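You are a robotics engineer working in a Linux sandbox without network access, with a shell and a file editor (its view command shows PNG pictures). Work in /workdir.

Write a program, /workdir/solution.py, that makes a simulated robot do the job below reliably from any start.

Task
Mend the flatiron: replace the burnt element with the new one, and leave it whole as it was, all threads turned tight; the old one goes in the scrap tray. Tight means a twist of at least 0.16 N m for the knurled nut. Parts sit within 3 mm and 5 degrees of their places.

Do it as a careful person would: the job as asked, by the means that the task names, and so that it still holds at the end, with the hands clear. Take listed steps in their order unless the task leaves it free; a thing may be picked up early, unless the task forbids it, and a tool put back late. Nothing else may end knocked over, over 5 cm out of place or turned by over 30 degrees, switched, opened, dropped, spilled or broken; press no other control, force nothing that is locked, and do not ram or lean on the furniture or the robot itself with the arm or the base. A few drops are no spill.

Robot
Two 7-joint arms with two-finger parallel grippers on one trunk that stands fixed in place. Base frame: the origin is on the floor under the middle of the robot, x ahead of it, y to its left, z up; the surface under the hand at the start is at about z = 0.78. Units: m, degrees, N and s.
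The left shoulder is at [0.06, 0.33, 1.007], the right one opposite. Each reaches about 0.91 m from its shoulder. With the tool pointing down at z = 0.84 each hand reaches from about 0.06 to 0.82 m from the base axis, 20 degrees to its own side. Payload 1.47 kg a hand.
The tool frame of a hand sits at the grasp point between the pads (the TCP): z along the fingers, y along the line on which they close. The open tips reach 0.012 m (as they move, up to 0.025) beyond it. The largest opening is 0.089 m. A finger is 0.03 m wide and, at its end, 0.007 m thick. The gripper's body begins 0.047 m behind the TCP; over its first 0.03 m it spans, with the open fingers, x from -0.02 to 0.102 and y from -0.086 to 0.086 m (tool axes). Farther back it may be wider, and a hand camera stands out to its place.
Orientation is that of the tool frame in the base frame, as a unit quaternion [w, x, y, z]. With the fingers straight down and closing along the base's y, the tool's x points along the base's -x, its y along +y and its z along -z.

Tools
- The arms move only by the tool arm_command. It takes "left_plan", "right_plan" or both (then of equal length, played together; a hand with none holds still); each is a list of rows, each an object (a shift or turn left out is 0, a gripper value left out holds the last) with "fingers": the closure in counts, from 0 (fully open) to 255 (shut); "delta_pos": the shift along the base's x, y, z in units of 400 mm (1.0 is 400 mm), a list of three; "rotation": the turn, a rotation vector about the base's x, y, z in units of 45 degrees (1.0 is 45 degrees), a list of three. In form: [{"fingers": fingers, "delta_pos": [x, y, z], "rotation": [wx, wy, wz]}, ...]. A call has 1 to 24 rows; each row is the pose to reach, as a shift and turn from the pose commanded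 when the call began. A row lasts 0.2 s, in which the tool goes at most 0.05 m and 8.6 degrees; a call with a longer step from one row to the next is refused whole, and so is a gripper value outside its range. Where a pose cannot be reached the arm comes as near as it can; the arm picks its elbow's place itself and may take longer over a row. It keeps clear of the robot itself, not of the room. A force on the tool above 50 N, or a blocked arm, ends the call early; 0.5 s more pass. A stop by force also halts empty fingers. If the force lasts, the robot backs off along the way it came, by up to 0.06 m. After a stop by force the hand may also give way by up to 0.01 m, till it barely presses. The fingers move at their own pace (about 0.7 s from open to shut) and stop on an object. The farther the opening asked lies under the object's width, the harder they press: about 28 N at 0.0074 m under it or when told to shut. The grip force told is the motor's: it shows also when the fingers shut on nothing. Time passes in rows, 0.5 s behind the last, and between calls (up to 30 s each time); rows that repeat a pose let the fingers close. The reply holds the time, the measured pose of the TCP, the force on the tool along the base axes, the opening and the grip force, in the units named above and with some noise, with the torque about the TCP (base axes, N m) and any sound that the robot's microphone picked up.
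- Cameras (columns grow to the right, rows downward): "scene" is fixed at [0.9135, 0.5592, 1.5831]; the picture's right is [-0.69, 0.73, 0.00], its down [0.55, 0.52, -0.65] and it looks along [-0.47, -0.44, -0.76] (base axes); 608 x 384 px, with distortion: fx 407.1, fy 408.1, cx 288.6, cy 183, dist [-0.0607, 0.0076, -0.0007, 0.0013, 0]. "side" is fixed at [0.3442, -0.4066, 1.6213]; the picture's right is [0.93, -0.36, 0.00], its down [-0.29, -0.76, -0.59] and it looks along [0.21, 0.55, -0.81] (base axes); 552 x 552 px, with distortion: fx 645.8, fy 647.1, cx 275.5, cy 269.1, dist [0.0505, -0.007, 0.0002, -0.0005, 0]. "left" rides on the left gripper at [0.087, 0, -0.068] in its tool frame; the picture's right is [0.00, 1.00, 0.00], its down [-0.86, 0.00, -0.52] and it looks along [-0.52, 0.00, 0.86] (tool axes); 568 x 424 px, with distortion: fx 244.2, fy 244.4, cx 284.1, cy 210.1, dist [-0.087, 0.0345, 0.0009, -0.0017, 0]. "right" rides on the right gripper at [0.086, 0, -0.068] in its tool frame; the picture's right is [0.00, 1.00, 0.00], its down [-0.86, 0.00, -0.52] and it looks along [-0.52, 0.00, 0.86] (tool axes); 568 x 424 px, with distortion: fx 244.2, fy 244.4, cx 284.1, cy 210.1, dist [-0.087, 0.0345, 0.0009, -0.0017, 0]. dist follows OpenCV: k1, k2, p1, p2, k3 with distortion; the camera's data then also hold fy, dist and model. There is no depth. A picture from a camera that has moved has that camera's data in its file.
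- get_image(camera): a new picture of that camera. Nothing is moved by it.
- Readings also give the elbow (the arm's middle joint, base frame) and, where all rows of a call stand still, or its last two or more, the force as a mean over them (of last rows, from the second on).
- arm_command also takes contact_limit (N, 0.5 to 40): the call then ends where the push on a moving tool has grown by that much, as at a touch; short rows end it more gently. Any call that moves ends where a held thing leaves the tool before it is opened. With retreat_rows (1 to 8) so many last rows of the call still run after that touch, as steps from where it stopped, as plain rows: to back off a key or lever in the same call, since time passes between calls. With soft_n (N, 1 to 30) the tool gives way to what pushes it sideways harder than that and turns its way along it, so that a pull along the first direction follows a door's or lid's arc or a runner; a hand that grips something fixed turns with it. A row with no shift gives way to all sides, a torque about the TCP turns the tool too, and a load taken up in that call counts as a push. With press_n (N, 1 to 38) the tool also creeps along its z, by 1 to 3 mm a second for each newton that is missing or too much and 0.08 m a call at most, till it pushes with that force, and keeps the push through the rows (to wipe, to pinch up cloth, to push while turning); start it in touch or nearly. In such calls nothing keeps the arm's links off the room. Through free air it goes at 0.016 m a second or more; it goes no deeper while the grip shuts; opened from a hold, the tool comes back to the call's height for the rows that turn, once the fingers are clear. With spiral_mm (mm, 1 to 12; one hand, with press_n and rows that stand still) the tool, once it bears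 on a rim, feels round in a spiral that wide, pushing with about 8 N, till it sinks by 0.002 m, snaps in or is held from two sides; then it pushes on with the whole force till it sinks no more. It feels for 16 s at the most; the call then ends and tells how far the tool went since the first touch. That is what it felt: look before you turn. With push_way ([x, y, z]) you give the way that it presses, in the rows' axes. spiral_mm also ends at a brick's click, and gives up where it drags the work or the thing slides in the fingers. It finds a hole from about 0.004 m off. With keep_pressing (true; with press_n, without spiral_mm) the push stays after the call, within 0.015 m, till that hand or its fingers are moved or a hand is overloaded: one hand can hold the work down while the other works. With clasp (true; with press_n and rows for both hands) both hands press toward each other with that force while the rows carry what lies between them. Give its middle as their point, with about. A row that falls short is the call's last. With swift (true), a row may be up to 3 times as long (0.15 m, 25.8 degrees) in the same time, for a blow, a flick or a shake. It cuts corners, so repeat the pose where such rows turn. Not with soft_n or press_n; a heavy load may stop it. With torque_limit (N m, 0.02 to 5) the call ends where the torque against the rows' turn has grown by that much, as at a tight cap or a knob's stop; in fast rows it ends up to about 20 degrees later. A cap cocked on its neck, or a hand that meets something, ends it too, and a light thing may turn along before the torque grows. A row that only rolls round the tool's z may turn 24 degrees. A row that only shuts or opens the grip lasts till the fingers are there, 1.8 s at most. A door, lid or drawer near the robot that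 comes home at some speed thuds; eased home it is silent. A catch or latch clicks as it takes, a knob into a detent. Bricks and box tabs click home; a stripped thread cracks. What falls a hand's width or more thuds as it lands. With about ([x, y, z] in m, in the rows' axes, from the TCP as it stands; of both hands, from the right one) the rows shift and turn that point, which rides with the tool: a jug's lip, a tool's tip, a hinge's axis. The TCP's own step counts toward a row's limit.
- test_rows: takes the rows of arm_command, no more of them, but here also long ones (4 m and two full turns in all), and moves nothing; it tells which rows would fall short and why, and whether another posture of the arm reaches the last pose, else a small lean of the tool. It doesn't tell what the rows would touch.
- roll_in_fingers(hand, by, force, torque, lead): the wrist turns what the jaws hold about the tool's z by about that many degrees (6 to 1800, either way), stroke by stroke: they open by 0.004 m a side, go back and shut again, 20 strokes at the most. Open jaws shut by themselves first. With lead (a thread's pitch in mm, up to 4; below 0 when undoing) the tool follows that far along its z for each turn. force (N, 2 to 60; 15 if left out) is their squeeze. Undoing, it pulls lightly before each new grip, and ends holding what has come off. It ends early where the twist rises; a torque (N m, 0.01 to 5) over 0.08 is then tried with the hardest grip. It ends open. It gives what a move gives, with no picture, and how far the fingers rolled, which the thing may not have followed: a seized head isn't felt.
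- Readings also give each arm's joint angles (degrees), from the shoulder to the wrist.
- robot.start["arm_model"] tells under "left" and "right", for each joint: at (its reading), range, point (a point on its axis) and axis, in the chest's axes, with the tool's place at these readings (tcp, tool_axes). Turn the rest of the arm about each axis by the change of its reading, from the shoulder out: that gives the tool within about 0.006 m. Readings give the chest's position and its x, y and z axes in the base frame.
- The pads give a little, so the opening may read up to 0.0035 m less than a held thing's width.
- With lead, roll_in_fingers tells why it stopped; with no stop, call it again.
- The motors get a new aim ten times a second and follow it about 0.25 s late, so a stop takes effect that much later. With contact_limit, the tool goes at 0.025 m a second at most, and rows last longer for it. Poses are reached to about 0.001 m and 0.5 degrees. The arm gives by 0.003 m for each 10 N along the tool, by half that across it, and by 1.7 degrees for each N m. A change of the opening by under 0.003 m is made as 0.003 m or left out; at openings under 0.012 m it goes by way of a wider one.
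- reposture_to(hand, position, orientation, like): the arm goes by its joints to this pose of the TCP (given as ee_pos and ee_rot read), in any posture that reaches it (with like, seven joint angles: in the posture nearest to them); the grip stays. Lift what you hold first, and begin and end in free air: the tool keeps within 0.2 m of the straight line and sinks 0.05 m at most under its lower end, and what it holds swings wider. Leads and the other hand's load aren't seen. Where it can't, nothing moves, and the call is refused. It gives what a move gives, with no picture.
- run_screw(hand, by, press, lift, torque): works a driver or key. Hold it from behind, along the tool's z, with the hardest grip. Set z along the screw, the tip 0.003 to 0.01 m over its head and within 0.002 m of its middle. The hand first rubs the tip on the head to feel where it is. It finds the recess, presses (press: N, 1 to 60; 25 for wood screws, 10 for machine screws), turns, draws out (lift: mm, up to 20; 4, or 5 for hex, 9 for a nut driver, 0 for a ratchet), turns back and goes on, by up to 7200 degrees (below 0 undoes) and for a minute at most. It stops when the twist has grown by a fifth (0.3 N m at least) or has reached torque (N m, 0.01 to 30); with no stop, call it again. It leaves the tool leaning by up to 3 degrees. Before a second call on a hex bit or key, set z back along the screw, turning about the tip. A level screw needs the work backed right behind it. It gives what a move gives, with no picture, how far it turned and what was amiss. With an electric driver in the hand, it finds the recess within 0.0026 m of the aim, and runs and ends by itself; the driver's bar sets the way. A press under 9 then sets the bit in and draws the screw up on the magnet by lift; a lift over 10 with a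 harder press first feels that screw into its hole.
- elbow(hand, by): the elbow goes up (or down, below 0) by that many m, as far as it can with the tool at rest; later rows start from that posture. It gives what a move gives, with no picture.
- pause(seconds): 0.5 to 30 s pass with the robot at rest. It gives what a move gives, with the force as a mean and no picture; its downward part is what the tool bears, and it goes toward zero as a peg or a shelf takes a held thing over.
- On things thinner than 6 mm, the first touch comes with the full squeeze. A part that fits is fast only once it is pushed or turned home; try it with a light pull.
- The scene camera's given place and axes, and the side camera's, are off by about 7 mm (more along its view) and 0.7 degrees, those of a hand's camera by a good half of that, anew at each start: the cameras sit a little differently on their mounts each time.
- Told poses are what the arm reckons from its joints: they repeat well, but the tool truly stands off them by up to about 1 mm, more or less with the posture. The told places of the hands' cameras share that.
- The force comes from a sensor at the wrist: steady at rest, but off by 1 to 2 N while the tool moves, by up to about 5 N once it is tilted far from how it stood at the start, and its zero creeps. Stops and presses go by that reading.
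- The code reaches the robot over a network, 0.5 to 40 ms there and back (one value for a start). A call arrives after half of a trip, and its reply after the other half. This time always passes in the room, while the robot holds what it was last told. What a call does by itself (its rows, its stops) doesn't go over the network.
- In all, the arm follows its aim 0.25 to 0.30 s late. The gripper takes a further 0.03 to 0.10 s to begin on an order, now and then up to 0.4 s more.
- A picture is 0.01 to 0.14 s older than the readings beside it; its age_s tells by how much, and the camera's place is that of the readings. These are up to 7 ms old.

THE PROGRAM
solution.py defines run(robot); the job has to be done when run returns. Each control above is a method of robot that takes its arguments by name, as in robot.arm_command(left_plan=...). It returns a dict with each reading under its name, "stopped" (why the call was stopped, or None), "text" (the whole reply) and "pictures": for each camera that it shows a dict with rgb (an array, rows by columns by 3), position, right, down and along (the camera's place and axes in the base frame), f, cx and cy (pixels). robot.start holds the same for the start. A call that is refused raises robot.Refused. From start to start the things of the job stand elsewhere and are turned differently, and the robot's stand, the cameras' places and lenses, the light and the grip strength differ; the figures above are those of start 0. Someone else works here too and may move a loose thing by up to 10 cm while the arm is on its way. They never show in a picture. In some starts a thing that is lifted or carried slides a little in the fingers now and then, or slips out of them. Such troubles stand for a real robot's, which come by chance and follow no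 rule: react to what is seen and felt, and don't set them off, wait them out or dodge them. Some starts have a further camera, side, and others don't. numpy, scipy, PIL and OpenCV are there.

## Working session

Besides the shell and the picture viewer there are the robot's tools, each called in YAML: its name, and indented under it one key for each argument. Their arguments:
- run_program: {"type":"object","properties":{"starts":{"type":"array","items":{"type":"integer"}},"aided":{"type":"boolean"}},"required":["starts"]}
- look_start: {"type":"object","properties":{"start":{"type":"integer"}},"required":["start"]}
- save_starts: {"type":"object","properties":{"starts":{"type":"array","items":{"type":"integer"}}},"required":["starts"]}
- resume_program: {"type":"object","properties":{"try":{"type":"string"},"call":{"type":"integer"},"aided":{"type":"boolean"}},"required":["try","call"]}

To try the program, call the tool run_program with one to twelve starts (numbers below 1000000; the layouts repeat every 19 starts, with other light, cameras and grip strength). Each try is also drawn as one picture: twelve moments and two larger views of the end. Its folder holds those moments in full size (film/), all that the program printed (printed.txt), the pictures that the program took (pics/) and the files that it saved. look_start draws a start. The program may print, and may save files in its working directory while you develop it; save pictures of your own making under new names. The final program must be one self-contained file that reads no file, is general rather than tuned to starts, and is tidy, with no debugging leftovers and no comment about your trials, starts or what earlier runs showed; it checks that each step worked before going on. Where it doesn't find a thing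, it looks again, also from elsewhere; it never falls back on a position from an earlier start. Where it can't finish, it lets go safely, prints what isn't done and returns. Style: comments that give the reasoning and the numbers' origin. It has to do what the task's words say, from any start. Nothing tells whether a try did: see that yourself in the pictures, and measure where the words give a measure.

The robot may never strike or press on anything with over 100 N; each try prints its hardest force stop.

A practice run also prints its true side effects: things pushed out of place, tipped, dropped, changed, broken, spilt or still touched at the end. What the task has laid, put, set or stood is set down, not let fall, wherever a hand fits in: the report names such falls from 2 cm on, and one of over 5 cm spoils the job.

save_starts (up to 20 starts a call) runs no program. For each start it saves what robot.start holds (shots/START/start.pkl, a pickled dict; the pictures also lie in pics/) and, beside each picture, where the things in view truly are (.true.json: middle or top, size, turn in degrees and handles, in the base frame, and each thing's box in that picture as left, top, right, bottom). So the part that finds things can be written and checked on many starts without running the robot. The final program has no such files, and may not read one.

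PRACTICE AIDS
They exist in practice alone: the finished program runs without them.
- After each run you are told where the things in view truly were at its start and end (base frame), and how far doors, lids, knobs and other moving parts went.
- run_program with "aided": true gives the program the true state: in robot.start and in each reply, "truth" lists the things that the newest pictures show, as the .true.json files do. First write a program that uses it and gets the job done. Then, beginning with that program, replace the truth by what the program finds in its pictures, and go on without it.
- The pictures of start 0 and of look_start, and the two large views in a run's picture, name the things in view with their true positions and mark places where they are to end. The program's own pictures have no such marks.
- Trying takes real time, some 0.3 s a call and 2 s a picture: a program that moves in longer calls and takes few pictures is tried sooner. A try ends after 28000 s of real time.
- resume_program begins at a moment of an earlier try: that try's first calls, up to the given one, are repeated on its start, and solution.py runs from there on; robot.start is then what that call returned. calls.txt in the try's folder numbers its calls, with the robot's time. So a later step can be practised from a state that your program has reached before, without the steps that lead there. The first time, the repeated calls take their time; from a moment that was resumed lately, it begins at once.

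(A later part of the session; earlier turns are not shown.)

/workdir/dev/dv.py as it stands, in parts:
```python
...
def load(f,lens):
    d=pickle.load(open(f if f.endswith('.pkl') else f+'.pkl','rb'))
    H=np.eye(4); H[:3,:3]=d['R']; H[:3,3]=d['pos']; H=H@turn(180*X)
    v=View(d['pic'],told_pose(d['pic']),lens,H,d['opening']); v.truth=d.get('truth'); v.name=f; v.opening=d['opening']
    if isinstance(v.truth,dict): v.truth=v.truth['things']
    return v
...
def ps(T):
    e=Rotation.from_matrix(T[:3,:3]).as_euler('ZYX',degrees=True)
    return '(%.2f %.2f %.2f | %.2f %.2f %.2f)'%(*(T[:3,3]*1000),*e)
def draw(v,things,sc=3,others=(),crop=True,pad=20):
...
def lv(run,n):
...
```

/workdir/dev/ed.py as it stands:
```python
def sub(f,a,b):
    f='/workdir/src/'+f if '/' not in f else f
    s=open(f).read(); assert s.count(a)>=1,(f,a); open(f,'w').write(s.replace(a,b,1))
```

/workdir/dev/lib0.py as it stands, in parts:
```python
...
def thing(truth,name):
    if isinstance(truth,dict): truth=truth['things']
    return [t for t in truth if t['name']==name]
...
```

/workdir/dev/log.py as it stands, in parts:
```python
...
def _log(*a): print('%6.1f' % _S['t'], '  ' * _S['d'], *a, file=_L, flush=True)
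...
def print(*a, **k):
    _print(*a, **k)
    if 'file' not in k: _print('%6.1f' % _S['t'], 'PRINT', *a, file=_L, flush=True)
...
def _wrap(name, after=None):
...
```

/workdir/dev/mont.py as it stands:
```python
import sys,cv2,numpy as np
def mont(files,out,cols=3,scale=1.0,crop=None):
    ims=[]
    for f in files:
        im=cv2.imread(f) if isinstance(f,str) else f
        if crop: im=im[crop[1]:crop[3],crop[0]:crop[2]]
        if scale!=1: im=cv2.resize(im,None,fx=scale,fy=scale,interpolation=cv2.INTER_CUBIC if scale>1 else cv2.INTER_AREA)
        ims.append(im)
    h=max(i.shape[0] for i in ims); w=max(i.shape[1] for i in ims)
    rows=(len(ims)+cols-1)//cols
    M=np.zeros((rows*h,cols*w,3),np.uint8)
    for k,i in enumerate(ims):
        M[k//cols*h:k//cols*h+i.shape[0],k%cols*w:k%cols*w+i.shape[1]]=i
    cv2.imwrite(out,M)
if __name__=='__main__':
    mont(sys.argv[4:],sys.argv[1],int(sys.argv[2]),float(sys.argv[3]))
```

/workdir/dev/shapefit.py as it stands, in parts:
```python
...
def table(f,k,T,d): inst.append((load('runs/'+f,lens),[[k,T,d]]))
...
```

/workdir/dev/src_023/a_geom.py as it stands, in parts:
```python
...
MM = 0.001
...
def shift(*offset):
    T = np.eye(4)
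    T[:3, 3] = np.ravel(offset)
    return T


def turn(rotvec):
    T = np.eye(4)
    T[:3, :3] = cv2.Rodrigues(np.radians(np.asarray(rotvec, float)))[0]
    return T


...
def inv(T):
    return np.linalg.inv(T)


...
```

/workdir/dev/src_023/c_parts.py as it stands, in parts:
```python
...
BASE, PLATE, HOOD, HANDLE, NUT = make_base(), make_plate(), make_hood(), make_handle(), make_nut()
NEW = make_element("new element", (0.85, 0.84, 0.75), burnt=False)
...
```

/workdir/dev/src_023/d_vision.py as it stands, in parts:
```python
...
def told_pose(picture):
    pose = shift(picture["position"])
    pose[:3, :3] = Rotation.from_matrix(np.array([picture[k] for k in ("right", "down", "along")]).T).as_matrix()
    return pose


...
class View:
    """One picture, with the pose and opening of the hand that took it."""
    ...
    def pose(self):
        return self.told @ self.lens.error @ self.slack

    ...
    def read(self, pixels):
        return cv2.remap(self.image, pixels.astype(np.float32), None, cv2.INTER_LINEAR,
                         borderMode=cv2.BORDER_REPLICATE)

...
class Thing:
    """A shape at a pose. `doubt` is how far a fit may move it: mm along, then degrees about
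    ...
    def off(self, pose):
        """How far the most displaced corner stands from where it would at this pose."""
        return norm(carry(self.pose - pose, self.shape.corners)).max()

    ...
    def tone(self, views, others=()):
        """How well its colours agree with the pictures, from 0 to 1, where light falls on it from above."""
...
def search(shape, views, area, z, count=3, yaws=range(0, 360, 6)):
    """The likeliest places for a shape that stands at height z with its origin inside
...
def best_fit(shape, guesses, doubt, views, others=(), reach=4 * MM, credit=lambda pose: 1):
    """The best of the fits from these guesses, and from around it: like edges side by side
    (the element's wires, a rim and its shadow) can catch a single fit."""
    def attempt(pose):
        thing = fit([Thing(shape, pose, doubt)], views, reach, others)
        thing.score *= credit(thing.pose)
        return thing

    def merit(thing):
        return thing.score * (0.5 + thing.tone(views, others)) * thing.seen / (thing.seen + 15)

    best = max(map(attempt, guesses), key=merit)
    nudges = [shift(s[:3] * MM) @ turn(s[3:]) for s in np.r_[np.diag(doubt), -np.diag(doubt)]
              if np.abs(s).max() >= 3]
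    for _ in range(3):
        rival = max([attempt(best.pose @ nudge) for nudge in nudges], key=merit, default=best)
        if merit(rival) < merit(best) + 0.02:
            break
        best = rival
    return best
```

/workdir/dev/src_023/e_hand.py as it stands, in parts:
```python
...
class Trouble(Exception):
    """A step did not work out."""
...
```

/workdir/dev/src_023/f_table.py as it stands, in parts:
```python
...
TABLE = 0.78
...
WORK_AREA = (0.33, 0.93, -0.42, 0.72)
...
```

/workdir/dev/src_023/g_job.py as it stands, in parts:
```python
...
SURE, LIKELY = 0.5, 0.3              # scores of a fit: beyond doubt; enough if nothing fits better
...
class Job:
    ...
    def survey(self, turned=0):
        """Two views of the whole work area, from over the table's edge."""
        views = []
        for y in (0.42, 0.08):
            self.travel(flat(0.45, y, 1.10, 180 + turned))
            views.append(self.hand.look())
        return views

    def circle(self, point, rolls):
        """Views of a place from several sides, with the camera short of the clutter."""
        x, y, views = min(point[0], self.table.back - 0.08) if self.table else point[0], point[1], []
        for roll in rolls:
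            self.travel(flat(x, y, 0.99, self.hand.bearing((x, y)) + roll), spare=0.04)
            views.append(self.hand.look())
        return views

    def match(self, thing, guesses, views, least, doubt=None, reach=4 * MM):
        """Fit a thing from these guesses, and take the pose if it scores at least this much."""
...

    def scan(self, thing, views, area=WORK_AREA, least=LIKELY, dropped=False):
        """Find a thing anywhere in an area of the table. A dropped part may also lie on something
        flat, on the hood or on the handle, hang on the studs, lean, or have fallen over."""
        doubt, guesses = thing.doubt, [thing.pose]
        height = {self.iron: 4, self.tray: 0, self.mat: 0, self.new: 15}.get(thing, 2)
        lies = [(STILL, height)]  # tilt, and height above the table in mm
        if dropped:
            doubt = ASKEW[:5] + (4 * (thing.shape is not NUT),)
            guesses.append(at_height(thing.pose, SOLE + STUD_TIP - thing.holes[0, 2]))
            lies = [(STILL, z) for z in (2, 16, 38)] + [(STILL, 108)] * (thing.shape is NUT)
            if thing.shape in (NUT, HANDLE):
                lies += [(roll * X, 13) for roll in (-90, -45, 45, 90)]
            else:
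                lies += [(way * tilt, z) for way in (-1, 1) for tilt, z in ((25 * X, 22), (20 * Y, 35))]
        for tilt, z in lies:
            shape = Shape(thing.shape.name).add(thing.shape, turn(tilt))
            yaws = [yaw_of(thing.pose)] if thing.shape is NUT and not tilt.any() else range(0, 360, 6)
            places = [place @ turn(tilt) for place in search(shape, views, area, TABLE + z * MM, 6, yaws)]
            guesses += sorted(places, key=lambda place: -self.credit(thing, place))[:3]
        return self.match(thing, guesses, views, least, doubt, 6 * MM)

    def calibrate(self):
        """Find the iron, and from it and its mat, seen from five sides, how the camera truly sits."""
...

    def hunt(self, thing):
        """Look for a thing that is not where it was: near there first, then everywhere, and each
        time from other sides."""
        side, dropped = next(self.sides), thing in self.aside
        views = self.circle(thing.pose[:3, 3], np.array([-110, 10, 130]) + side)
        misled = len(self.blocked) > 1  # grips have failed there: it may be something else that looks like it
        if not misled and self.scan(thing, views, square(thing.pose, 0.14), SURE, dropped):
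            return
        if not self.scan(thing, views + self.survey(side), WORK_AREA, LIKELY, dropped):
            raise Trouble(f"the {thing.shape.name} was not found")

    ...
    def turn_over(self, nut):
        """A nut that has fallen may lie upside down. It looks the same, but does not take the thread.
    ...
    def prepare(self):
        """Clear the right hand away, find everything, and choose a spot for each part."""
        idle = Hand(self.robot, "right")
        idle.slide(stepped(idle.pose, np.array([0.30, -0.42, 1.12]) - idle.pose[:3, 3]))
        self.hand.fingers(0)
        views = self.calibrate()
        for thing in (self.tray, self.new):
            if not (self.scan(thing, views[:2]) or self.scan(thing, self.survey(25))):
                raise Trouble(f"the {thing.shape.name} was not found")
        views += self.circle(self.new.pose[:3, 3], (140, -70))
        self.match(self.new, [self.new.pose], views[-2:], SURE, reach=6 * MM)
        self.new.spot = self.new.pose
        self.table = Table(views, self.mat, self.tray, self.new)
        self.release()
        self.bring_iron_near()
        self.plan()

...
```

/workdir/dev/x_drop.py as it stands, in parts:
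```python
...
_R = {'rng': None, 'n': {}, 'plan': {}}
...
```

View /workdir/v/a1002.png

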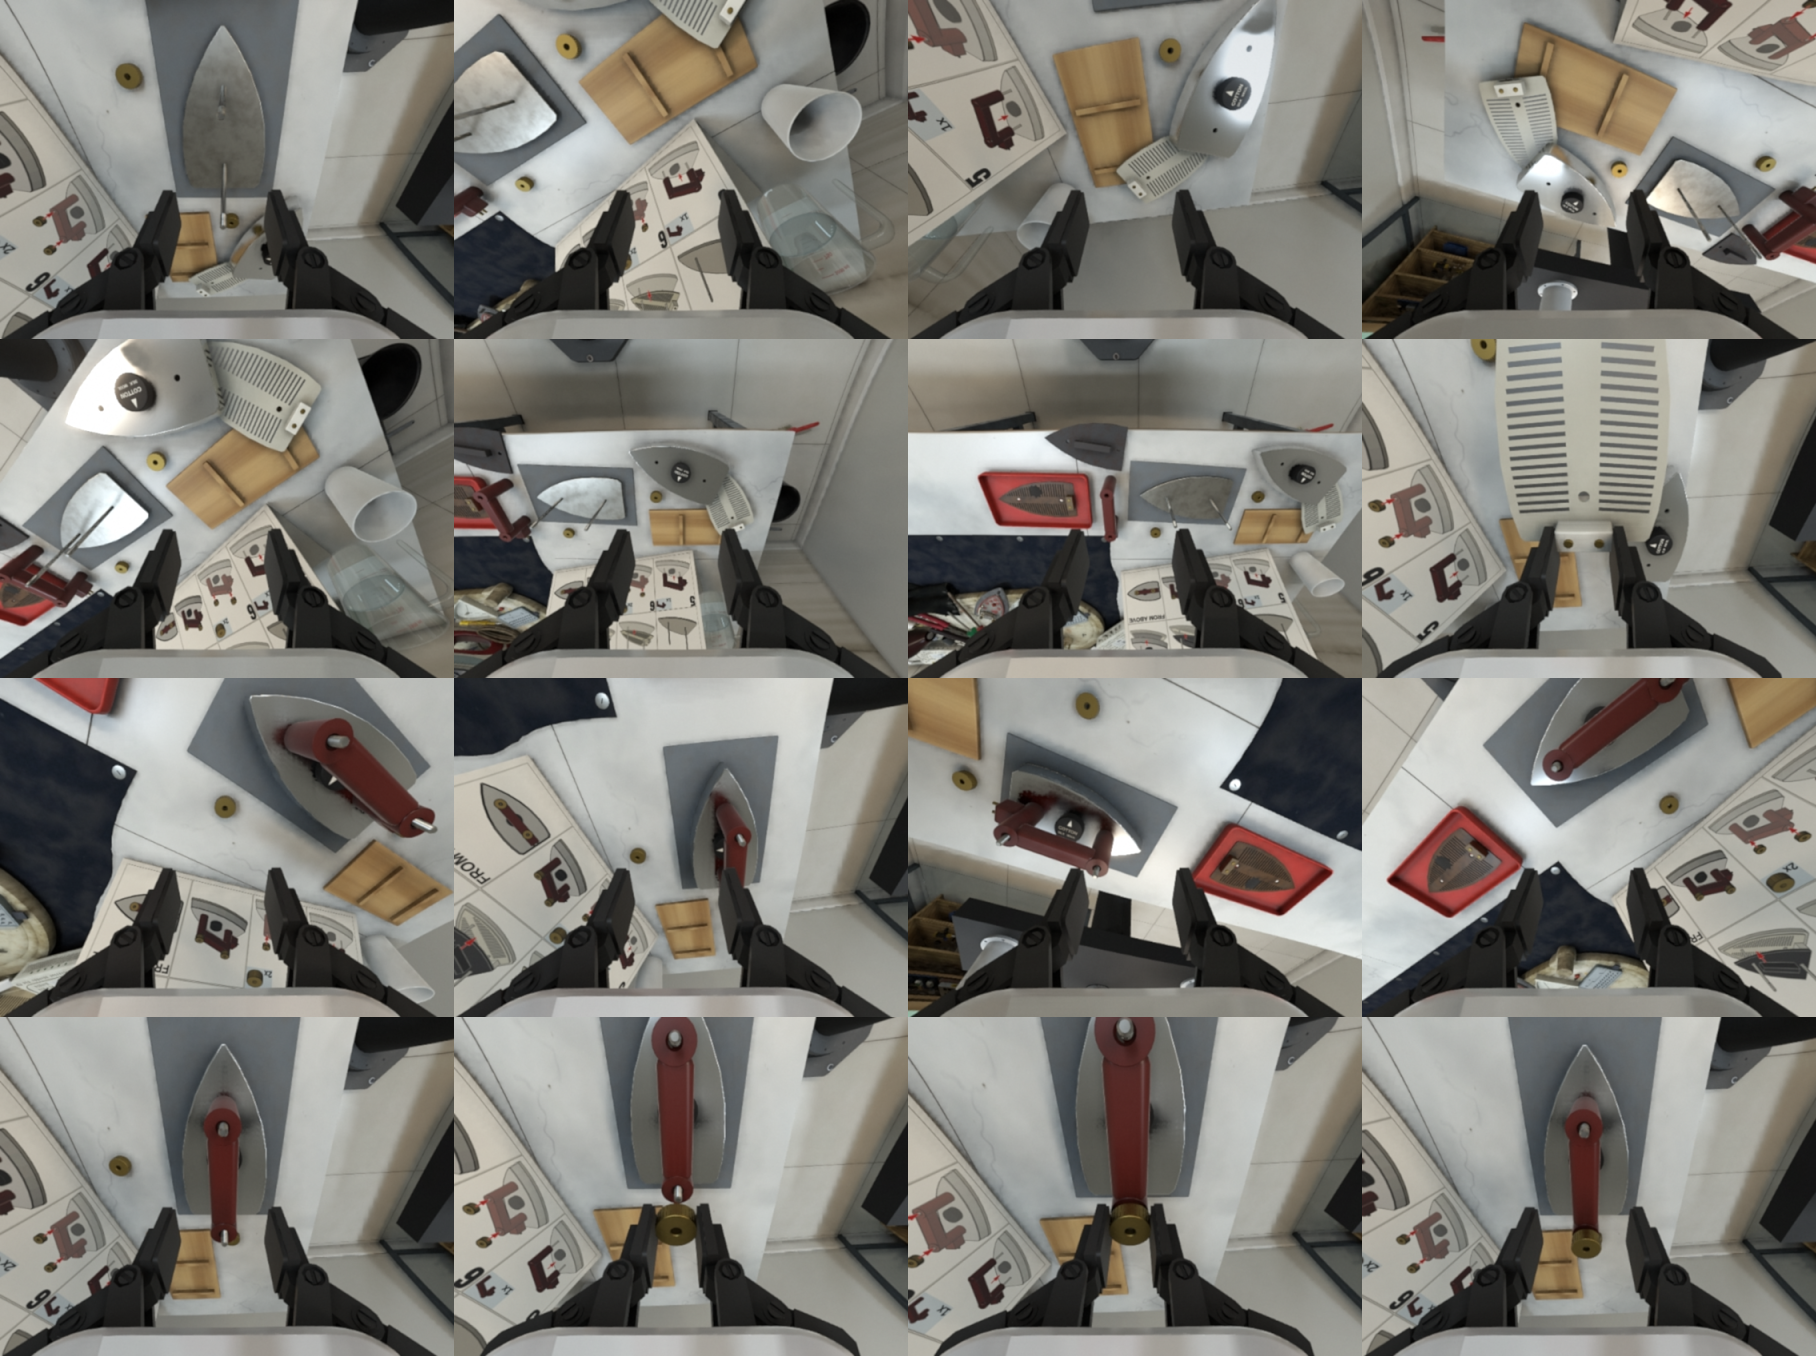

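```bash
cd /workdir; cat runs/023_start1002/pics/006_left.json; cat > dev/t15.py <<'P'
# replay prepare() offline from the pictures of an unlogged run
exec(open('/workdir/dev/dv.py').read())
START=pickle.load(open('/workdir/runs/010_start1/start.pkl','rb'))
def pics(run):
    out=[]
    for f in sorted(glob.glob('/workdir/runs/%s/pics/*_left.png'%run)):
        p=json.load(open(f[:-3]+'json')); p=p.get('camera',p) if isinstance(p.get('camera'),dict) else p
        p['rgb']=cv2.imread(f)[...,::-1].copy(); out.append(p)
    return out
def offline(run):
    class R: start=START
    j=Job(R); P=pics(run); j.P=P; j.k=0; h=j.hand; j.V=[]
    def look():
        j.k+=1; told=told_pose(P[j.k]); v=View(P[j.k],told,h.lens,told@inv(h.camera),h.opening); v.n=j.k; j.V.append(v); return v
    h.look=look; h.opening=0; j.travel=lambda *a,**k:None
    return j
P
cat > /tmp/t.py <<'P'
exec(open('/workdir/dev/t15.py').read())
j=offline('023_start1002'); views=j.calibrate(); print(ps(j.iron.pose),ps(j.hand.lens.error))
_f=fit
def fit(th,vs,reach=4*MM,others=(),**k):
    g=th[0].pose.copy(); r=_f(th,vs,reach,others,**k); print(r.shape.name,ps(g),'->',ps(r.pose),'s %.2f t %.2f n %d'%(r.score,r.tone(vs,others),r.seen)); return r
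print(j.scan(j.new,views[:2]),ps(j.new.pose)); a=Thing(NEW,j.new.pose)
views+=j.circle(j.new.pose[:3,3],(140,-70)); print(j.match(j.new,[j.new.pose],views[-2:],SURE,reach=6*MM))
mont([draw(v,[a],2,crop=False) for v in views[:2]+views[-2:]],'v/b1002.png',2,0.8)
P
python3 /tmp/t.py
```

```text
{"position": [0.3637, 0.4208, 1.1682], "right": [0.0001, 1.0, -0.0005], "down": [0.8556, 0.0001, 0.5176], "along": [0.5176, -0.0004, -0.8556], "f": 244.2, "cx": 284.1, "cy": 210.1, "fy": 244.4, "dist": [-0.087, 0.0345, 0.0009, -0.0017, 0], "model": "radial", "age_s": 0.025}(572.74 203.68 784.12 | -93.48 0.00 0.00) (3.46 2.18 -2.79 | 0.34 0.08 -0.38)
new element (0.00 0.00 0.00 | 0.00 0.00 0.00) -> (0.00 0.00 0.00 | 0.00 0.00 0.00) s 0.00 t 0.50 n 0
new element (801.00 447.00 795.00 | -150.00 0.00 0.00) -> (802.70 446.50 793.57 | -148.47 0.69 -0.37) s 0.29 t 0.71 n 276
new element (792.00 480.00 795.00 | 126.00 0.00 0.00) -> (792.96 480.03 794.98 | 125.74 -0.56 -0.55) s 0.16 t 0.77 n 328
new element (579.00 519.00 795.00 | -150.00 0.00 0.00) -> (581.94 521.57 789.86 | -152.37 0.19 8.61) s 0.31 t 0.85 n 551
new element (576.62 518.79 789.84 | -152.37 0.19 8.61) -> (577.26 520.17 790.58 | -153.99 3.42 15.71) s 0.47 t 0.85 n 549
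new element (584.69 516.31 790.76 | -152.37 0.19 8.61) -> (584.16 519.31 789.78 | -154.26 0.99 11.31) s 0.26 t 0.84 n 549
new element (581.36 522.62 797.77 | -152.37 0.19 8.61) -> (584.27 521.96 794.26 | -151.69 -0.56 14.68) s 0.27 t 0.86 n 550
new element (581.94 521.57 789.86 | -152.37 0.19 16.61) -> (580.06 520.54 789.66 | -152.84 2.44 17.03) s 0.42 t 0.85 n 549
new element (581.94 521.57 789.86 | -151.47 6.13 8.66) -> (582.18 521.50 790.59 | -152.54 3.56 16.55) s 0.35 t 0.86 n 549
new element (581.94 521.57 789.86 | -148.42 -0.40 8.61) -> (580.85 520.59 790.08 | -151.87 1.54 16.97) s 0.40 t 0.85 n 549
new element (587.25 524.35 789.88 | -152.37 0.19 8.61) -> (587.48 523.24 788.79 | -152.05 -0.77 12.12) s 0.29 t 0.85 n 550
new element (579.19 526.83 788.97 | -152.37 0.19 8.61) -> (581.85 528.13 785.04 | -152.94 3.20 13.52) s 0.33 t 0.85 n 549
new element (582.52 520.52 781.95 | -152.37 0.19 8.61) -> (580.44 521.35 784.24 | -153.95 3.50 10.82) s 0.35 t 0.85 n 549
new element (581.94 521.57 789.86 | -152.37 0.19 0.61) -> (582.45 521.89 788.88 | -152.63 0.47 8.71) s 0.31 t 0.85 n 551
new element (581.94 521.57 789.86 | -153.27 -5.74 8.66) -> (583.46 521.57 788.55 | -152.44 -3.27 11.70) s 0.31 t 0.84 n 550
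new element (581.94 521.57 789.86 | -156.33 0.79 8.58) -> (583.63 521.97 787.69 | -153.11 0.56 12.10) s 0.34 t 0.85 n 550
new element (571.88 517.55 790.22 | -153.99 3.42 15.71) -> (572.41 518.70 789.68 | -155.53 4.02 16.64) s 0.33 t 0.85 n 549
new element (579.70 514.94 792.20 | -153.99 3.42 15.71) -> (578.00 519.18 790.61 | -155.16 4.05 16.94) s 0.40 t 0.85 n 549
new element (575.90 521.92 798.27 | -153.99 3.42 15.71) -> (578.61 521.08 796.03 | -153.96 2.78 17.06) s 0.25 t 0.86 n 549
new element (577.26 520.17 790.58 | -153.99 3.42 23.71) -> (577.56 520.17 790.30 | -154.06 3.60 16.41) s 0.47 t 0.85 n 549
new element (577.26 520.17 790.58 | -152.34 9.19 15.90) -> (578.46 520.55 788.82 | -153.91 4.69 17.07) s 0.46 t 0.85 n 549
new element (577.26 520.17 790.58 | -150.13 2.33 15.91) -> (577.58 520.17 790.28 | -154.03 3.58 16.42) s 0.47 t 0.85 n 549
new element (582.64 522.80 790.94 | -153.99 3.42 15.71) -> (582.11 521.42 790.34 | -152.60 2.54 16.69) s 0.37 t 0.86 n 549
new element (574.81 525.41 788.96 | -153.99 3.42 15.71) -> (578.05 526.64 785.41 | -154.17 4.26 13.64) s 0.35 t 0.85 n 549
new element (578.62 518.43 782.90 | -153.99 3.42 15.71) -> (578.76 520.38 782.15 | -154.49 2.20 13.79) s 0.26 t 0.83 n 549
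new element (577.26 520.17 790.58 | -153.99 3.42 7.71) -> (576.80 520.31 791.05 | -153.82 3.56 14.32) s 0.47 t 0.85 n 549
new element (577.26 520.17 790.58 | -155.61 -2.36 15.70) -> (577.41 520.02 790.15 | -154.05 3.08 16.65) s 0.45 t 0.85 n 549
new element (577.26 520.17 790.58 | -157.85 4.49 15.45) -> (577.40 520.21 790.45 | -154.05 3.55 15.96) s 0.47 t 0.85 n 549
True (577.26 520.17 790.58 | -153.99 3.42 15.71)
new element (577.26 520.17 790.58 | -153.99 3.42 15.71) -> (576.15 519.67 791.08 | -153.75 3.22 15.51) s 0.72 t 0.85 n 302
new element (570.78 517.02 790.74 | -153.75 3.22 15.51) -> (571.06 517.57 790.22 | -154.36 1.81 16.87) s 0.46 t 0.84 n 305
new element (578.63 514.44 792.68 | -153.75 3.22 15.51) -> (576.18 519.60 791.13 | -153.74 3.20 15.63) s 0.72 t 0.85 n 302
new element (574.81 521.40 798.78 | -153.75 3.22 15.51) -> (576.11 519.75 791.20 | -153.75 3.26 15.14) s 0.72 t 0.85 n 302
new element (576.15 519.67 791.08 | -153.75 3.22 23.51) -> (576.17 519.61 791.08 | -153.75 3.19 15.71) s 0.72 t 0.85 n 303
new element (576.15 519.67 791.08 | -152.13 9.00 15.69) -> (576.16 519.64 791.05 | -153.75 3.27 15.61) s 0.72 t 0.85 n 302
new element (576.15 519.67 791.08 | -149.89 2.15 15.69) -> (576.15 519.63 791.09 | -153.73 3.18 15.59) s 0.72 t 0.85 n 302
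new element (581.52 522.32 791.42 | -153.75 3.22 15.51) -> (581.06 521.37 791.34 | -152.90 3.26 15.46) s 0.52 t 0.86 n 302
new element (573.67 524.89 789.48 | -153.75 3.22 15.51) -> (576.09 519.79 791.08 | -153.75 3.27 15.17) s 0.72 t 0.85 n 302
new element (577.48 517.94 783.39 | -153.75 3.22 15.51) -> (577.08 519.48 787.53 | -153.77 6.51 17.52) s 0.57 t 0.86 n 314
new element (576.15 519.67 791.08 | -153.75 3.22 7.51) -> (576.10 519.76 791.12 | -153.75 3.27 15.17) s 0.72 t 0.85 n 302
new element (576.15 519.67 791.08 | -155.35 -2.56 15.50) -> (576.15 519.65 791.09 | -153.74 3.17 15.56) s 0.72 t 0.85 n 302
new element (576.15 519.67 791.08 | -157.61 4.28 15.26) -> (576.16 519.66 791.07 | -153.77 3.25 15.57) s 0.72 t 0.85 n 303
True
```

View /workdir/v/b1002.png

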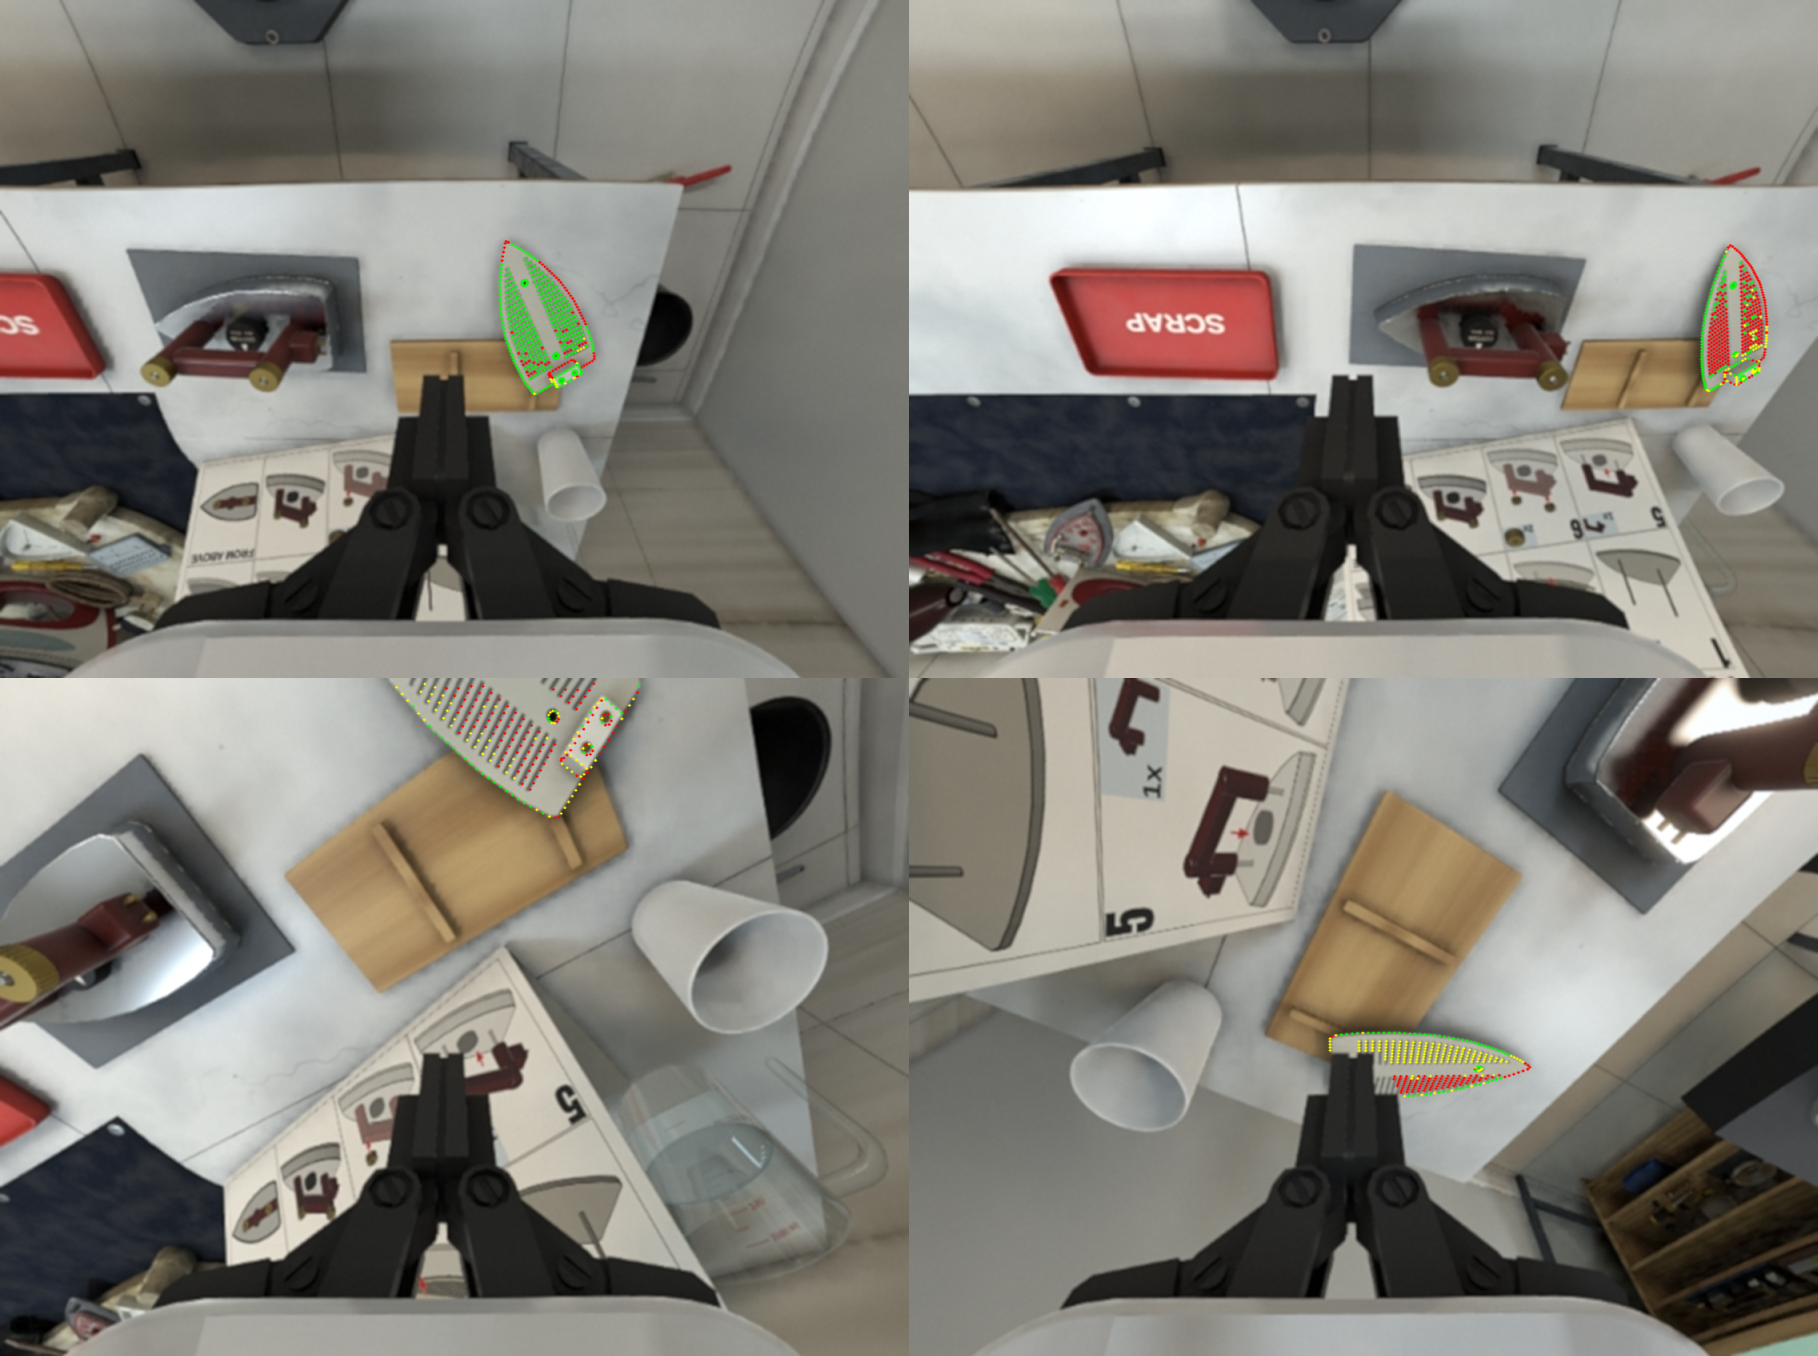

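```bash
cd /workdir; cat > /tmp/t.py <<'P'
exec(open('/workdir/dev/t15.py').read())
j=offline('023_start1002'); views=j.calibrate(); j.hand.opening=0.055
def V(n): j.k=n-1; return j.hand.look()
for ns in ((30,),(31,),(33,34),(56,),(57,),(58,59,60),(61,)):
    vs=[V(n) for n in ns]
    g=search(NUT,vs,(0.6,0.76,0.1,0.28),TABLE,3,[0]); t=best_fit(NUT,g,(3,3,0,0,0,0),vs); print(ns,ps(vs[0].hand),ps(t.pose),'%.2f %d'%(t.score,t.seen))
v=V(57); print(ps(v.hand))
P
python3 /tmp/t.py
```

```text
(30,) (572.00 205.11 950.53 | -93.05 0.02 -0.12) (674.08 134.94 780.00 | 0.00 0.00 0.00) 0.71 87
(31,) (722.42 434.08 990.37 | 148.84 0.04 0.08) (674.42 134.08 780.00 | 0.00 0.00 0.00) 0.82 89
(33, 34) (630.34 447.76 990.59 | 21.65 -0.00 0.03) (674.29 133.75 780.00 | 0.00 0.00 0.00) 0.84 105
(56,) (572.86 205.24 950.55 | -92.80 0.29 0.07) (674.44 134.86 780.00 | 0.00 0.00 0.00) 0.69 87
(57,) (674.91 135.28 950.44 | -149.69 -0.04 0.11) (674.14 135.17 780.00 | 0.00 0.00 0.00) 0.69 87
(58, 59, 60) (630.00 135.25 990.41 | -98.99 -0.06 0.07) (715.94 223.15 780.00 | 0.00 0.00 0.00) 0.72 263
(61,) (573.56 205.45 950.43 | -93.03 -0.11 -0.12) (716.09 223.27 780.00 | 0.00 0.00 0.00) 0.70 87
(674.91 135.28 950.44 | -149.69 -0.04 0.11)
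```

```bash
cd /workdir; nproc
cat > /tmp/t.py <<'P'
exec(open('/workdir/dev/dv.py').read())
import re
seen={}
for f in sorted(glob.glob('runs/0[12]*_start*/log.txt')):
    run=f.split('/')[1]
    if int(run[:3])<17: continue
    s=int(run.split('start')[1]); L=open(f).read()
    a=re.findall(r'FIT new element \[1, 2\].*?score (\S+)',L); b=re.findall(r'FIT new element \[6, 7\].*?score (\S+).*?ERR (.*)',L)
    try: T=[u for n in (1,2,3,6) for u in lv(run,n).truth if 'centre' in u]
    except Exception as e: continue
    g=lambda n:[u for u in T if n in u['name']][0]
    try: e,m,t=g('new element'),g('mat'),g('scrap tray')
    except IndexError: continue
    seen.setdefault(s%19,[(np.array(e['centre'])-m['centre']).round(2),e.get('tilt'),(np.array(t['centre'])-m['centre']).round(2)[:2]]).append((a[:1],b[0][0] if b else None))
for k in sorted(seen): print(k,*seen[k])
P
python3 /tmp/t.py
```

```text
2
0 [-0.05  0.23  0.02] 8 [-0.   -0.28] (['0.78'], '0.78') (['0.68'], '0.71') (['0.78'], '0.78') (['0.81'], '0.80')
1 [-0.06  0.25  0.02] 6 [-0.04 -0.28] (['0.78'], '0.78') (['0.66'], '0.71') (['0.66'], '0.71')
2 [-0.03  0.36  0.02] 0 [-0.04 -0.34] (['0.61'], '0.81') (['0.43'], '0.74') (['0.62'], '0.82')
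3 [-0.05  0.26  0.02] 13 [-0.07 -0.31] (['0.75'], '0.74') (['0.74'], '0.74') (['0.74'], '0.74')
4 [-0.04  0.26  0.02] 6 [ 0.01 -0.27] (['0.66'], '0.72') (['0.66'], '0.72') (['0.66'], '0.72')
5 [0.   0.24 0.02] 5 [ 0.01 -0.33] (['0.73'], '0.78') (['0.76'], '0.79')
6 [0.03 0.25 0.02] 0 [ 0.03 -0.28] ([], '0.55') (['0.69'], '0.83')
7 [0.04 0.34 0.02] 5 [ 0.03 -0.34] (['0.72'], '0.80') (['0.81'], '0.83') (['0.65'], '0.77')
8 [-0.03  0.32  0.02] 0 [-0.04 -0.27] (['0.47'], '0.68') (['0.48'], '0.68') (['0.47'], '0.68')
9 [0.01 0.3  0.02] 12 [-0.04 -0.29] (['0.73'], '0.77') (['0.73'], '0.76') (['0.81'], '0.80')
10 [-0.01  0.32  0.02] 0 [ 0.04 -0.3 ] ([], None) (['0.42'], '0.69') (['0.77'], '0.84')
11 [0.1  0.3  0.02] 7 [ 0.07 -0.32] (['0.63'], '0.77') (['0.63'], '0.77') (['0.62'], '0.76') (['0.59'], '0.75')
12 [0.02 0.37 0.02] 0 [-0.01 -0.28] (['0.75'], '0.81') (['0.64'], '0.77') (['0.63'], '0.76')
13 [-0.03  0.27  0.02] 19 [-0.02 -0.3 ] (['0.58'], '0.64') (['0.76'], '0.75') (['0.59'], '0.64')
14 [-0.01  0.32  0.02] 14 [ 0.01 -0.33] (['0.51'], '0.68') (['0.62'], '0.71') (['0.61'], '0.71') (['0.70'], '0.76')
15 [-0.    0.36  0.02] 0 [-0.01 -0.28] (['0.74'], '0.76') (['0.69'], '0.75')
16 [0.05 0.21 0.02] 7 [ 0.01 -0.29] (['0.78'], '0.78') (['0.83'], '0.82') (['0.83'], '0.82')
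17 [0.   0.28 0.02] 12 [-0.05 -0.34] (['0.45'], '0.65') (['0.45'], '0.65') (['0.60'], '0.75')
18 [0.03 0.34 0.02] 0 [ 0.03 -0.31] (['0.85'], '0.85') (['0.80'], '0.82')
```

```bash
cd /workdir; cat > /tmp/e.py <<'P'
exec(open('/workdir/dev/ed.py').read())
sub('d_vision.py','''    best = max(map(attempt, guesses), key=merit)
    nudges = [shift(s[:3] * MM) @ turn(s[3:]) for s in np.r_[np.diag(doubt), -np.diag(doubt)]
              if np.abs(s).max() >= 3]
    for _ in range(3):
        rival = max([attempt(best.pose @ nudge) for nudge in nudges], key=merit, default=best)
        if merit(rival) < merit(best) + 0.02:
            break
        best = rival
    return best
''','''    def refined(best):
        for _ in range(3):
            rival = max([attempt(best.pose @ nudge) for nudge in nudges], key=merit, default=best)
            if merit(rival) < merit(best) + 0.02:
                break
            best = rival
        return best

    nudges = [shift(s[:3] * MM) @ turn(s[3:]) for s in np.r_[np.diag(doubt), -np.diag(doubt)]
              if np.abs(s).max() >= 3]
    first, *rest = sorted(map(attempt, guesses), key=merit, reverse=True)
    elsewhere = [thing for thing in rest if thing.off(first.pose) > 15 * MM and merit(thing) > 0.6 * merit(first)]
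    return max(map(refined, [first, *elsewhere[:1]]), key=merit)
''')
sub('g_job.py','''least=LIKELY, dropped=False):
        """Find a thing anywhere in an area of the table. A dropped part may also lie on something
''','''least=LIKELY, loose=False):
        """Find a thing anywhere in an area of the table. A loose part may also lie on something
''')
sub('g_job.py','''        if dropped:
''','''        if loose:
''')
sub('g_job.py','''        side, dropped = next(self.sides), thing in self.aside''','''        side, loose = next(self.sides), thing in self.aside''')
sub('g_job.py','SURE, dropped):','SURE, loose):')
sub('g_job.py','LIKELY, dropped):','LIKELY, loose):')
sub('g_job.py','''        height = {self.iron: 4, self.tray: 0, self.mat: 0, self.new: 15}.get(thing, 2)
''','''        height = {self.iron: 4, self.tray: 0, self.mat: 0, self.new: 15}.get(thing, 2)
''')
sub('g_job.py','''    def hunt(self, thing):''','''    def discover(self, thing, views):
        """Find a thing for the first time, and believe it only if close views agree; returns those.
        It is first sought level with the iron, since the leaflet behind shows pictures of the parts."""
        strip = (WORK_AREA[0], self.mat.pose[0, 3] + 0.15, *WORK_AREA[2:])
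        for turned, area, least in ((0, strip, SURE), (25, WORK_AREA, 0.4), (-20, strip, LIKELY)):
            if self.scan(thing, self.survey(turned) if turned else views, area, 0.2, thing in self.aside):
                close = self.circle(thing.pose[:3, 3], np.array([140, -70]) + turned)
                if self.match(thing, [thing.pose], close, least, reach=6 * MM):
                    return close
        raise Trouble(f"the {thing.shape.name} was not found")

    def hunt(self, thing):''')
sub('g_job.py','''        for thing in (self.tray, self.new):
            if not (self.scan(thing, views[:2]) or self.scan(thing, self.survey(25))):
                raise Trouble(f"the {thing.shape.name} was not found")
        views += self.circle(self.new.pose[:3, 3], (140, -70))
        self.match(self.new, [self.new.pose], views[-2:], SURE, reach=6 * MM)
''','''        if not (self.scan(self.tray, views[:2]) or self.scan(self.tray, self.survey(25))):
            raise Trouble("the scrap tray was not found")
        views += self.discover(self.new, views[:2])
''')
P
python3 /tmp/e.py; grep -h "FIT scrap tray" runs/02[12]*/log.txt | awk '{for(i=1;i<=NF;i++) if($i=="score") print $5,$(i+1)}' | sed 's/\[[0-9][0-9]*\]/single/' | sort | awk '{a[$1]=a[$1]" "$2} END{for(k in a) print k,a[k]}'
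cat > /tmp/t.py <<'P'
exec(open('/workdir/dev/t15.py').read())
_b=best_fit; G=[]
def best_fit(*a,**k): G.append(_b(*a,**k)); return G[-1]
for run in sys.argv[1:]:
    j=offline(run); c=time.process_time(); views=j.calibrate(); c1=time.process_time(); si=(j.iron.score,j.mat.score); j.scan(j.tray,views[:2]); ts=G[-1].score; c2=time.process_time(); G.clear()
    j.discover(j.new,views[:2]); print(run,'iron %.2f mat %.2f'%si,'tray %.2f'%ts,ps(j.new.pose),['%.2f'%g.score for g in G],'cpu %.0f %.0f %.0f'%(c1-c,c2-c1,time.process_time()-c2),flush=True)
P
(python3 /tmp/t.py 023_start100{2,0,1,3,4,5} > /tmp/o1 2>&1 &  python3 /tmp/t.py 023_start10{06,07,08,09,10,11} > /tmp/o2 2>&1; wait); cat /tmp/o1 /tmp/o2
```

```text
[1,  0.51 0.53 0.54 0.55 0.56 0.57 0.57 0.57 0.57 0.58 0.58 0.59 0.60 0.61 0.61 0.64 0.64 0.65 0.66 0.66 0.67 0.67 0.73 0.76
single  0.14 0.52 0.54 0.54 0.55 0.59 0.59 0.60 0.60 0.60 0.61 0.61 0.62 0.63 0.63 0.63 0.64 0.64 0.66 0.66 0.67 0.68 0.68 0.69 0.69 0.69 0.70 0.70 0.71 0.71 0.73 0.74 0.74 0.75 0.75 0.75 0.75 0.76 0.77 0.77 0.77 0.78 0.78 0.78 0.79 0.80 0.81
023_start1002 iron 0.51 mat 0.86 tray 0.62 (576.15 519.67 791.08 | -153.75 3.22 15.50) ['0.47', '0.72'] cpu 20 4 41
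023_start1000 iron 0.57 mat 0.88 tray 0.60 (599.36 514.36 796.06 | 58.65 -0.04 -0.20) ['0.70', '0.79'] cpu 19 3 38
023_start1001 iron 0.60 mat 0.89 tray 0.66 (570.65 350.79 794.41 | 102.62 0.80 -19.14) ['0.76', '0.74'] cpu 18 4 42
023_start1003 iron 0.60 mat 0.90 tray 0.60 (664.85 429.92 795.90 | 97.61 0.07 0.06) ['0.77', '0.81'] cpu 18 4 39
023_start1004 iron 0.56 mat 0.91 tray 0.56 (549.09 359.96 793.34 | -27.17 0.64 7.37) ['0.80', '0.79'] cpu 18 3 31
023_start1005 iron 0.59 mat 0.89 tray 0.64 (680.66 518.98 794.57 | 55.36 -4.40 -12.03) ['0.67', '0.76'] cpu 17 4 40
023_start1006 iron 0.63 mat 0.91 tray 0.63 (634.02 556.71 796.22 | 111.98 0.01 0.07) ['0.83', '0.85'] cpu 22 3 39
023_start1007 iron 0.53 mat 0.88 tray 0.53 (497.91 403.12 792.38 | 175.70 7.17 4.19) ['0.74', '0.75'] cpu 21 4 36
023_start1008 iron 0.54 mat 0.87 tray 0.57 (614.60 422.10 792.23 | 139.10 -4.59 -4.82) ['0.65', '0.71'] cpu 19 4 41
023_start1009 iron 0.60 mat 0.89 tray 0.64 (710.59 554.77 796.38 | 163.88 0.07 0.28) ['0.67', '0.83'] cpu 18 4 45
023_start1010 iron 0.65 mat 0.91 tray 0.58 (558.07 403.91 789.90 | 114.47 0.94 -13.44) ['0.77', '0.76'] cpu 19 3 40
023_start1011 iron 0.62 mat 0.91 tray 0.61 (591.72 471.14 794.26 | 145.26 4.30 3.88) ['0.84', '0.81'] cpu 20 4 35
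```

```bash
cd /workdir; cat > /tmp/e.py <<'P'
exec(open('/workdir/dev/ed.py').read())
sub('g_job.py','''    def discover(self, thing, views):
        """Find a thing for the first time, and believe it only if close views agree; returns those.
        It is first sought level with the iron, since the leaflet behind shows pictures of the parts."""
        strip = (WORK_AREA[0], self.mat.pose[0, 3] + 0.15, *WORK_AREA[2:])
        for turned, area, least in ((0, strip, SURE), (25, WORK_AREA, 0.4), (-20, strip, LIKELY)):
            if self.scan(thing, self.survey(turned) if turned else views, area, 0.2, thing in self.aside):
                close = self.circle(thing.pose[:3, 3], np.array([140, -70]) + turned)
                if self.match(thing, [thing.pose], close, least, reach=6 * MM):
                    return close
        raise Trouble(f"the {thing.shape.name} was not found")
''','''    def discover_new(self, views):
        """Find the new element, and believe it only if close views agree; returns those views.
        It is first sought level with the iron, since the leaflet behind shows pictures of it."""
        strip = (WORK_AREA[0], self.mat.pose[0, 3] + 0.15, *WORK_AREA[2:])
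        for turned, area, least in ((0, strip, SURE), (25, WORK_AREA, 0.4), (-20, strip, LIKELY)):
            if self.scan(self.new, self.survey(turned) if turned else views, area, 0.2, loose=True):
                close = self.circle(self.new.pose[:3, 3], np.array([140, -70]) + turned)
                if self.match(self.new, [self.new.pose], close, least, reach=6 * MM):
                    return close
        raise Trouble("the new element was not found")
''')
sub('g_job.py','self.discover(self.new, views[:2])','self.discover_new(views[:2])')
P
python3 /tmp/e.py; cat dev/x_d1.py; cat dev/sm.sh; cat dev/lg.sh
cat > dev/x_d4.py <<'P'
# nuts only: one nut is turned over on purpose, the other is dropped twice
def make_plan(job, rng):
    k = rng.integers(2); _R['flip'] = job.nuts[k]
    return {(job.nuts[1 - k], True): ['real'], (job.nuts[1 - k], False): ['real'] * 0}
_park0, _steps0 = Job.park, Job.steps
def park(self, part):
    if _R.get('flip') is part and part.grip is part.usual:
        _R['flip'] = None; _log('SCENARIO flip'); self.turn_over(part); part.leans = []
        raise Trouble('FLIPPED')
    return _park0(self, part)
Job.park = park
Job.steps = lambda self: [s for s in _steps0(self) if 'nut' in s[0] or 'finding' in s[0]]
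_wrap('turn_over')
P
./build.sh dev dev/x_drop.py dev/x_d4.py
```

```text
def make_plan(job, rng):
    k = list(rng.permutation(['heel', 'side', 'hood', 'rim', 'carry', 'carry', 'lift', 'rim']))
    return {(job.nuts[0], True): k[:2], (job.nuts[1], True): k[2:4], (job.handle, True): ['topple']}
_steps = Job.steps
Job.steps = lambda self: _steps(self)[:4]
#!/bin/bash
# sm.sh run... : per-run summary of mounts (tries), troubles, hunts
for r in "$@"; do echo "== $r: $(tail -1 /workdir/runs/$r/log.txt | cut -c1-7)s"
awk '/MOUNT/{if(f)printf "%s:%d ",nm,n; f=1;n=-1;nm=$3} /MEASURE_HOLD/{if(f)n++} /RELEASE|PRINT/{if(f)printf "%s:%d ",nm,n; f=0} END{print ""}' /workdir/runs/$r/log.txt
grep -E "PRINT|HUNT|Error|sound|heard|short" /workdir/runs/$r/log.txt | sed -E 's/ +/ /g; s/\. \(.*\]//' | cut -c1-150 | head -12
grep -E "tz" /workdir/runs/$r/log.txt > /dev/null; awk '/TIGHTEN/{f=1;s=""} f&&/ tz /{for(i=1;i<NF;i++)if($i=="tz")s=s" "$(i+1)} f&&/=>/{print "tz" s; f=0}' /workdir/runs/$r/log.txt | cut -c1-170
done
#!/bin/bash
# lg.sh run t0 t1 : compact log lines
awk -v a=$2 -v b=$3 '$1>=a && $1<=b' /workdir/runs/$1/log.txt | sed -E 's/ +/ /g; s/stopped in row ([0-9]+) : the (force|torque|held).*/STOP\1 \2/; s/\[ /[/g; s/ q \[[^]]*\]//' | cut -c1-${4:-150}
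1766 lines
```

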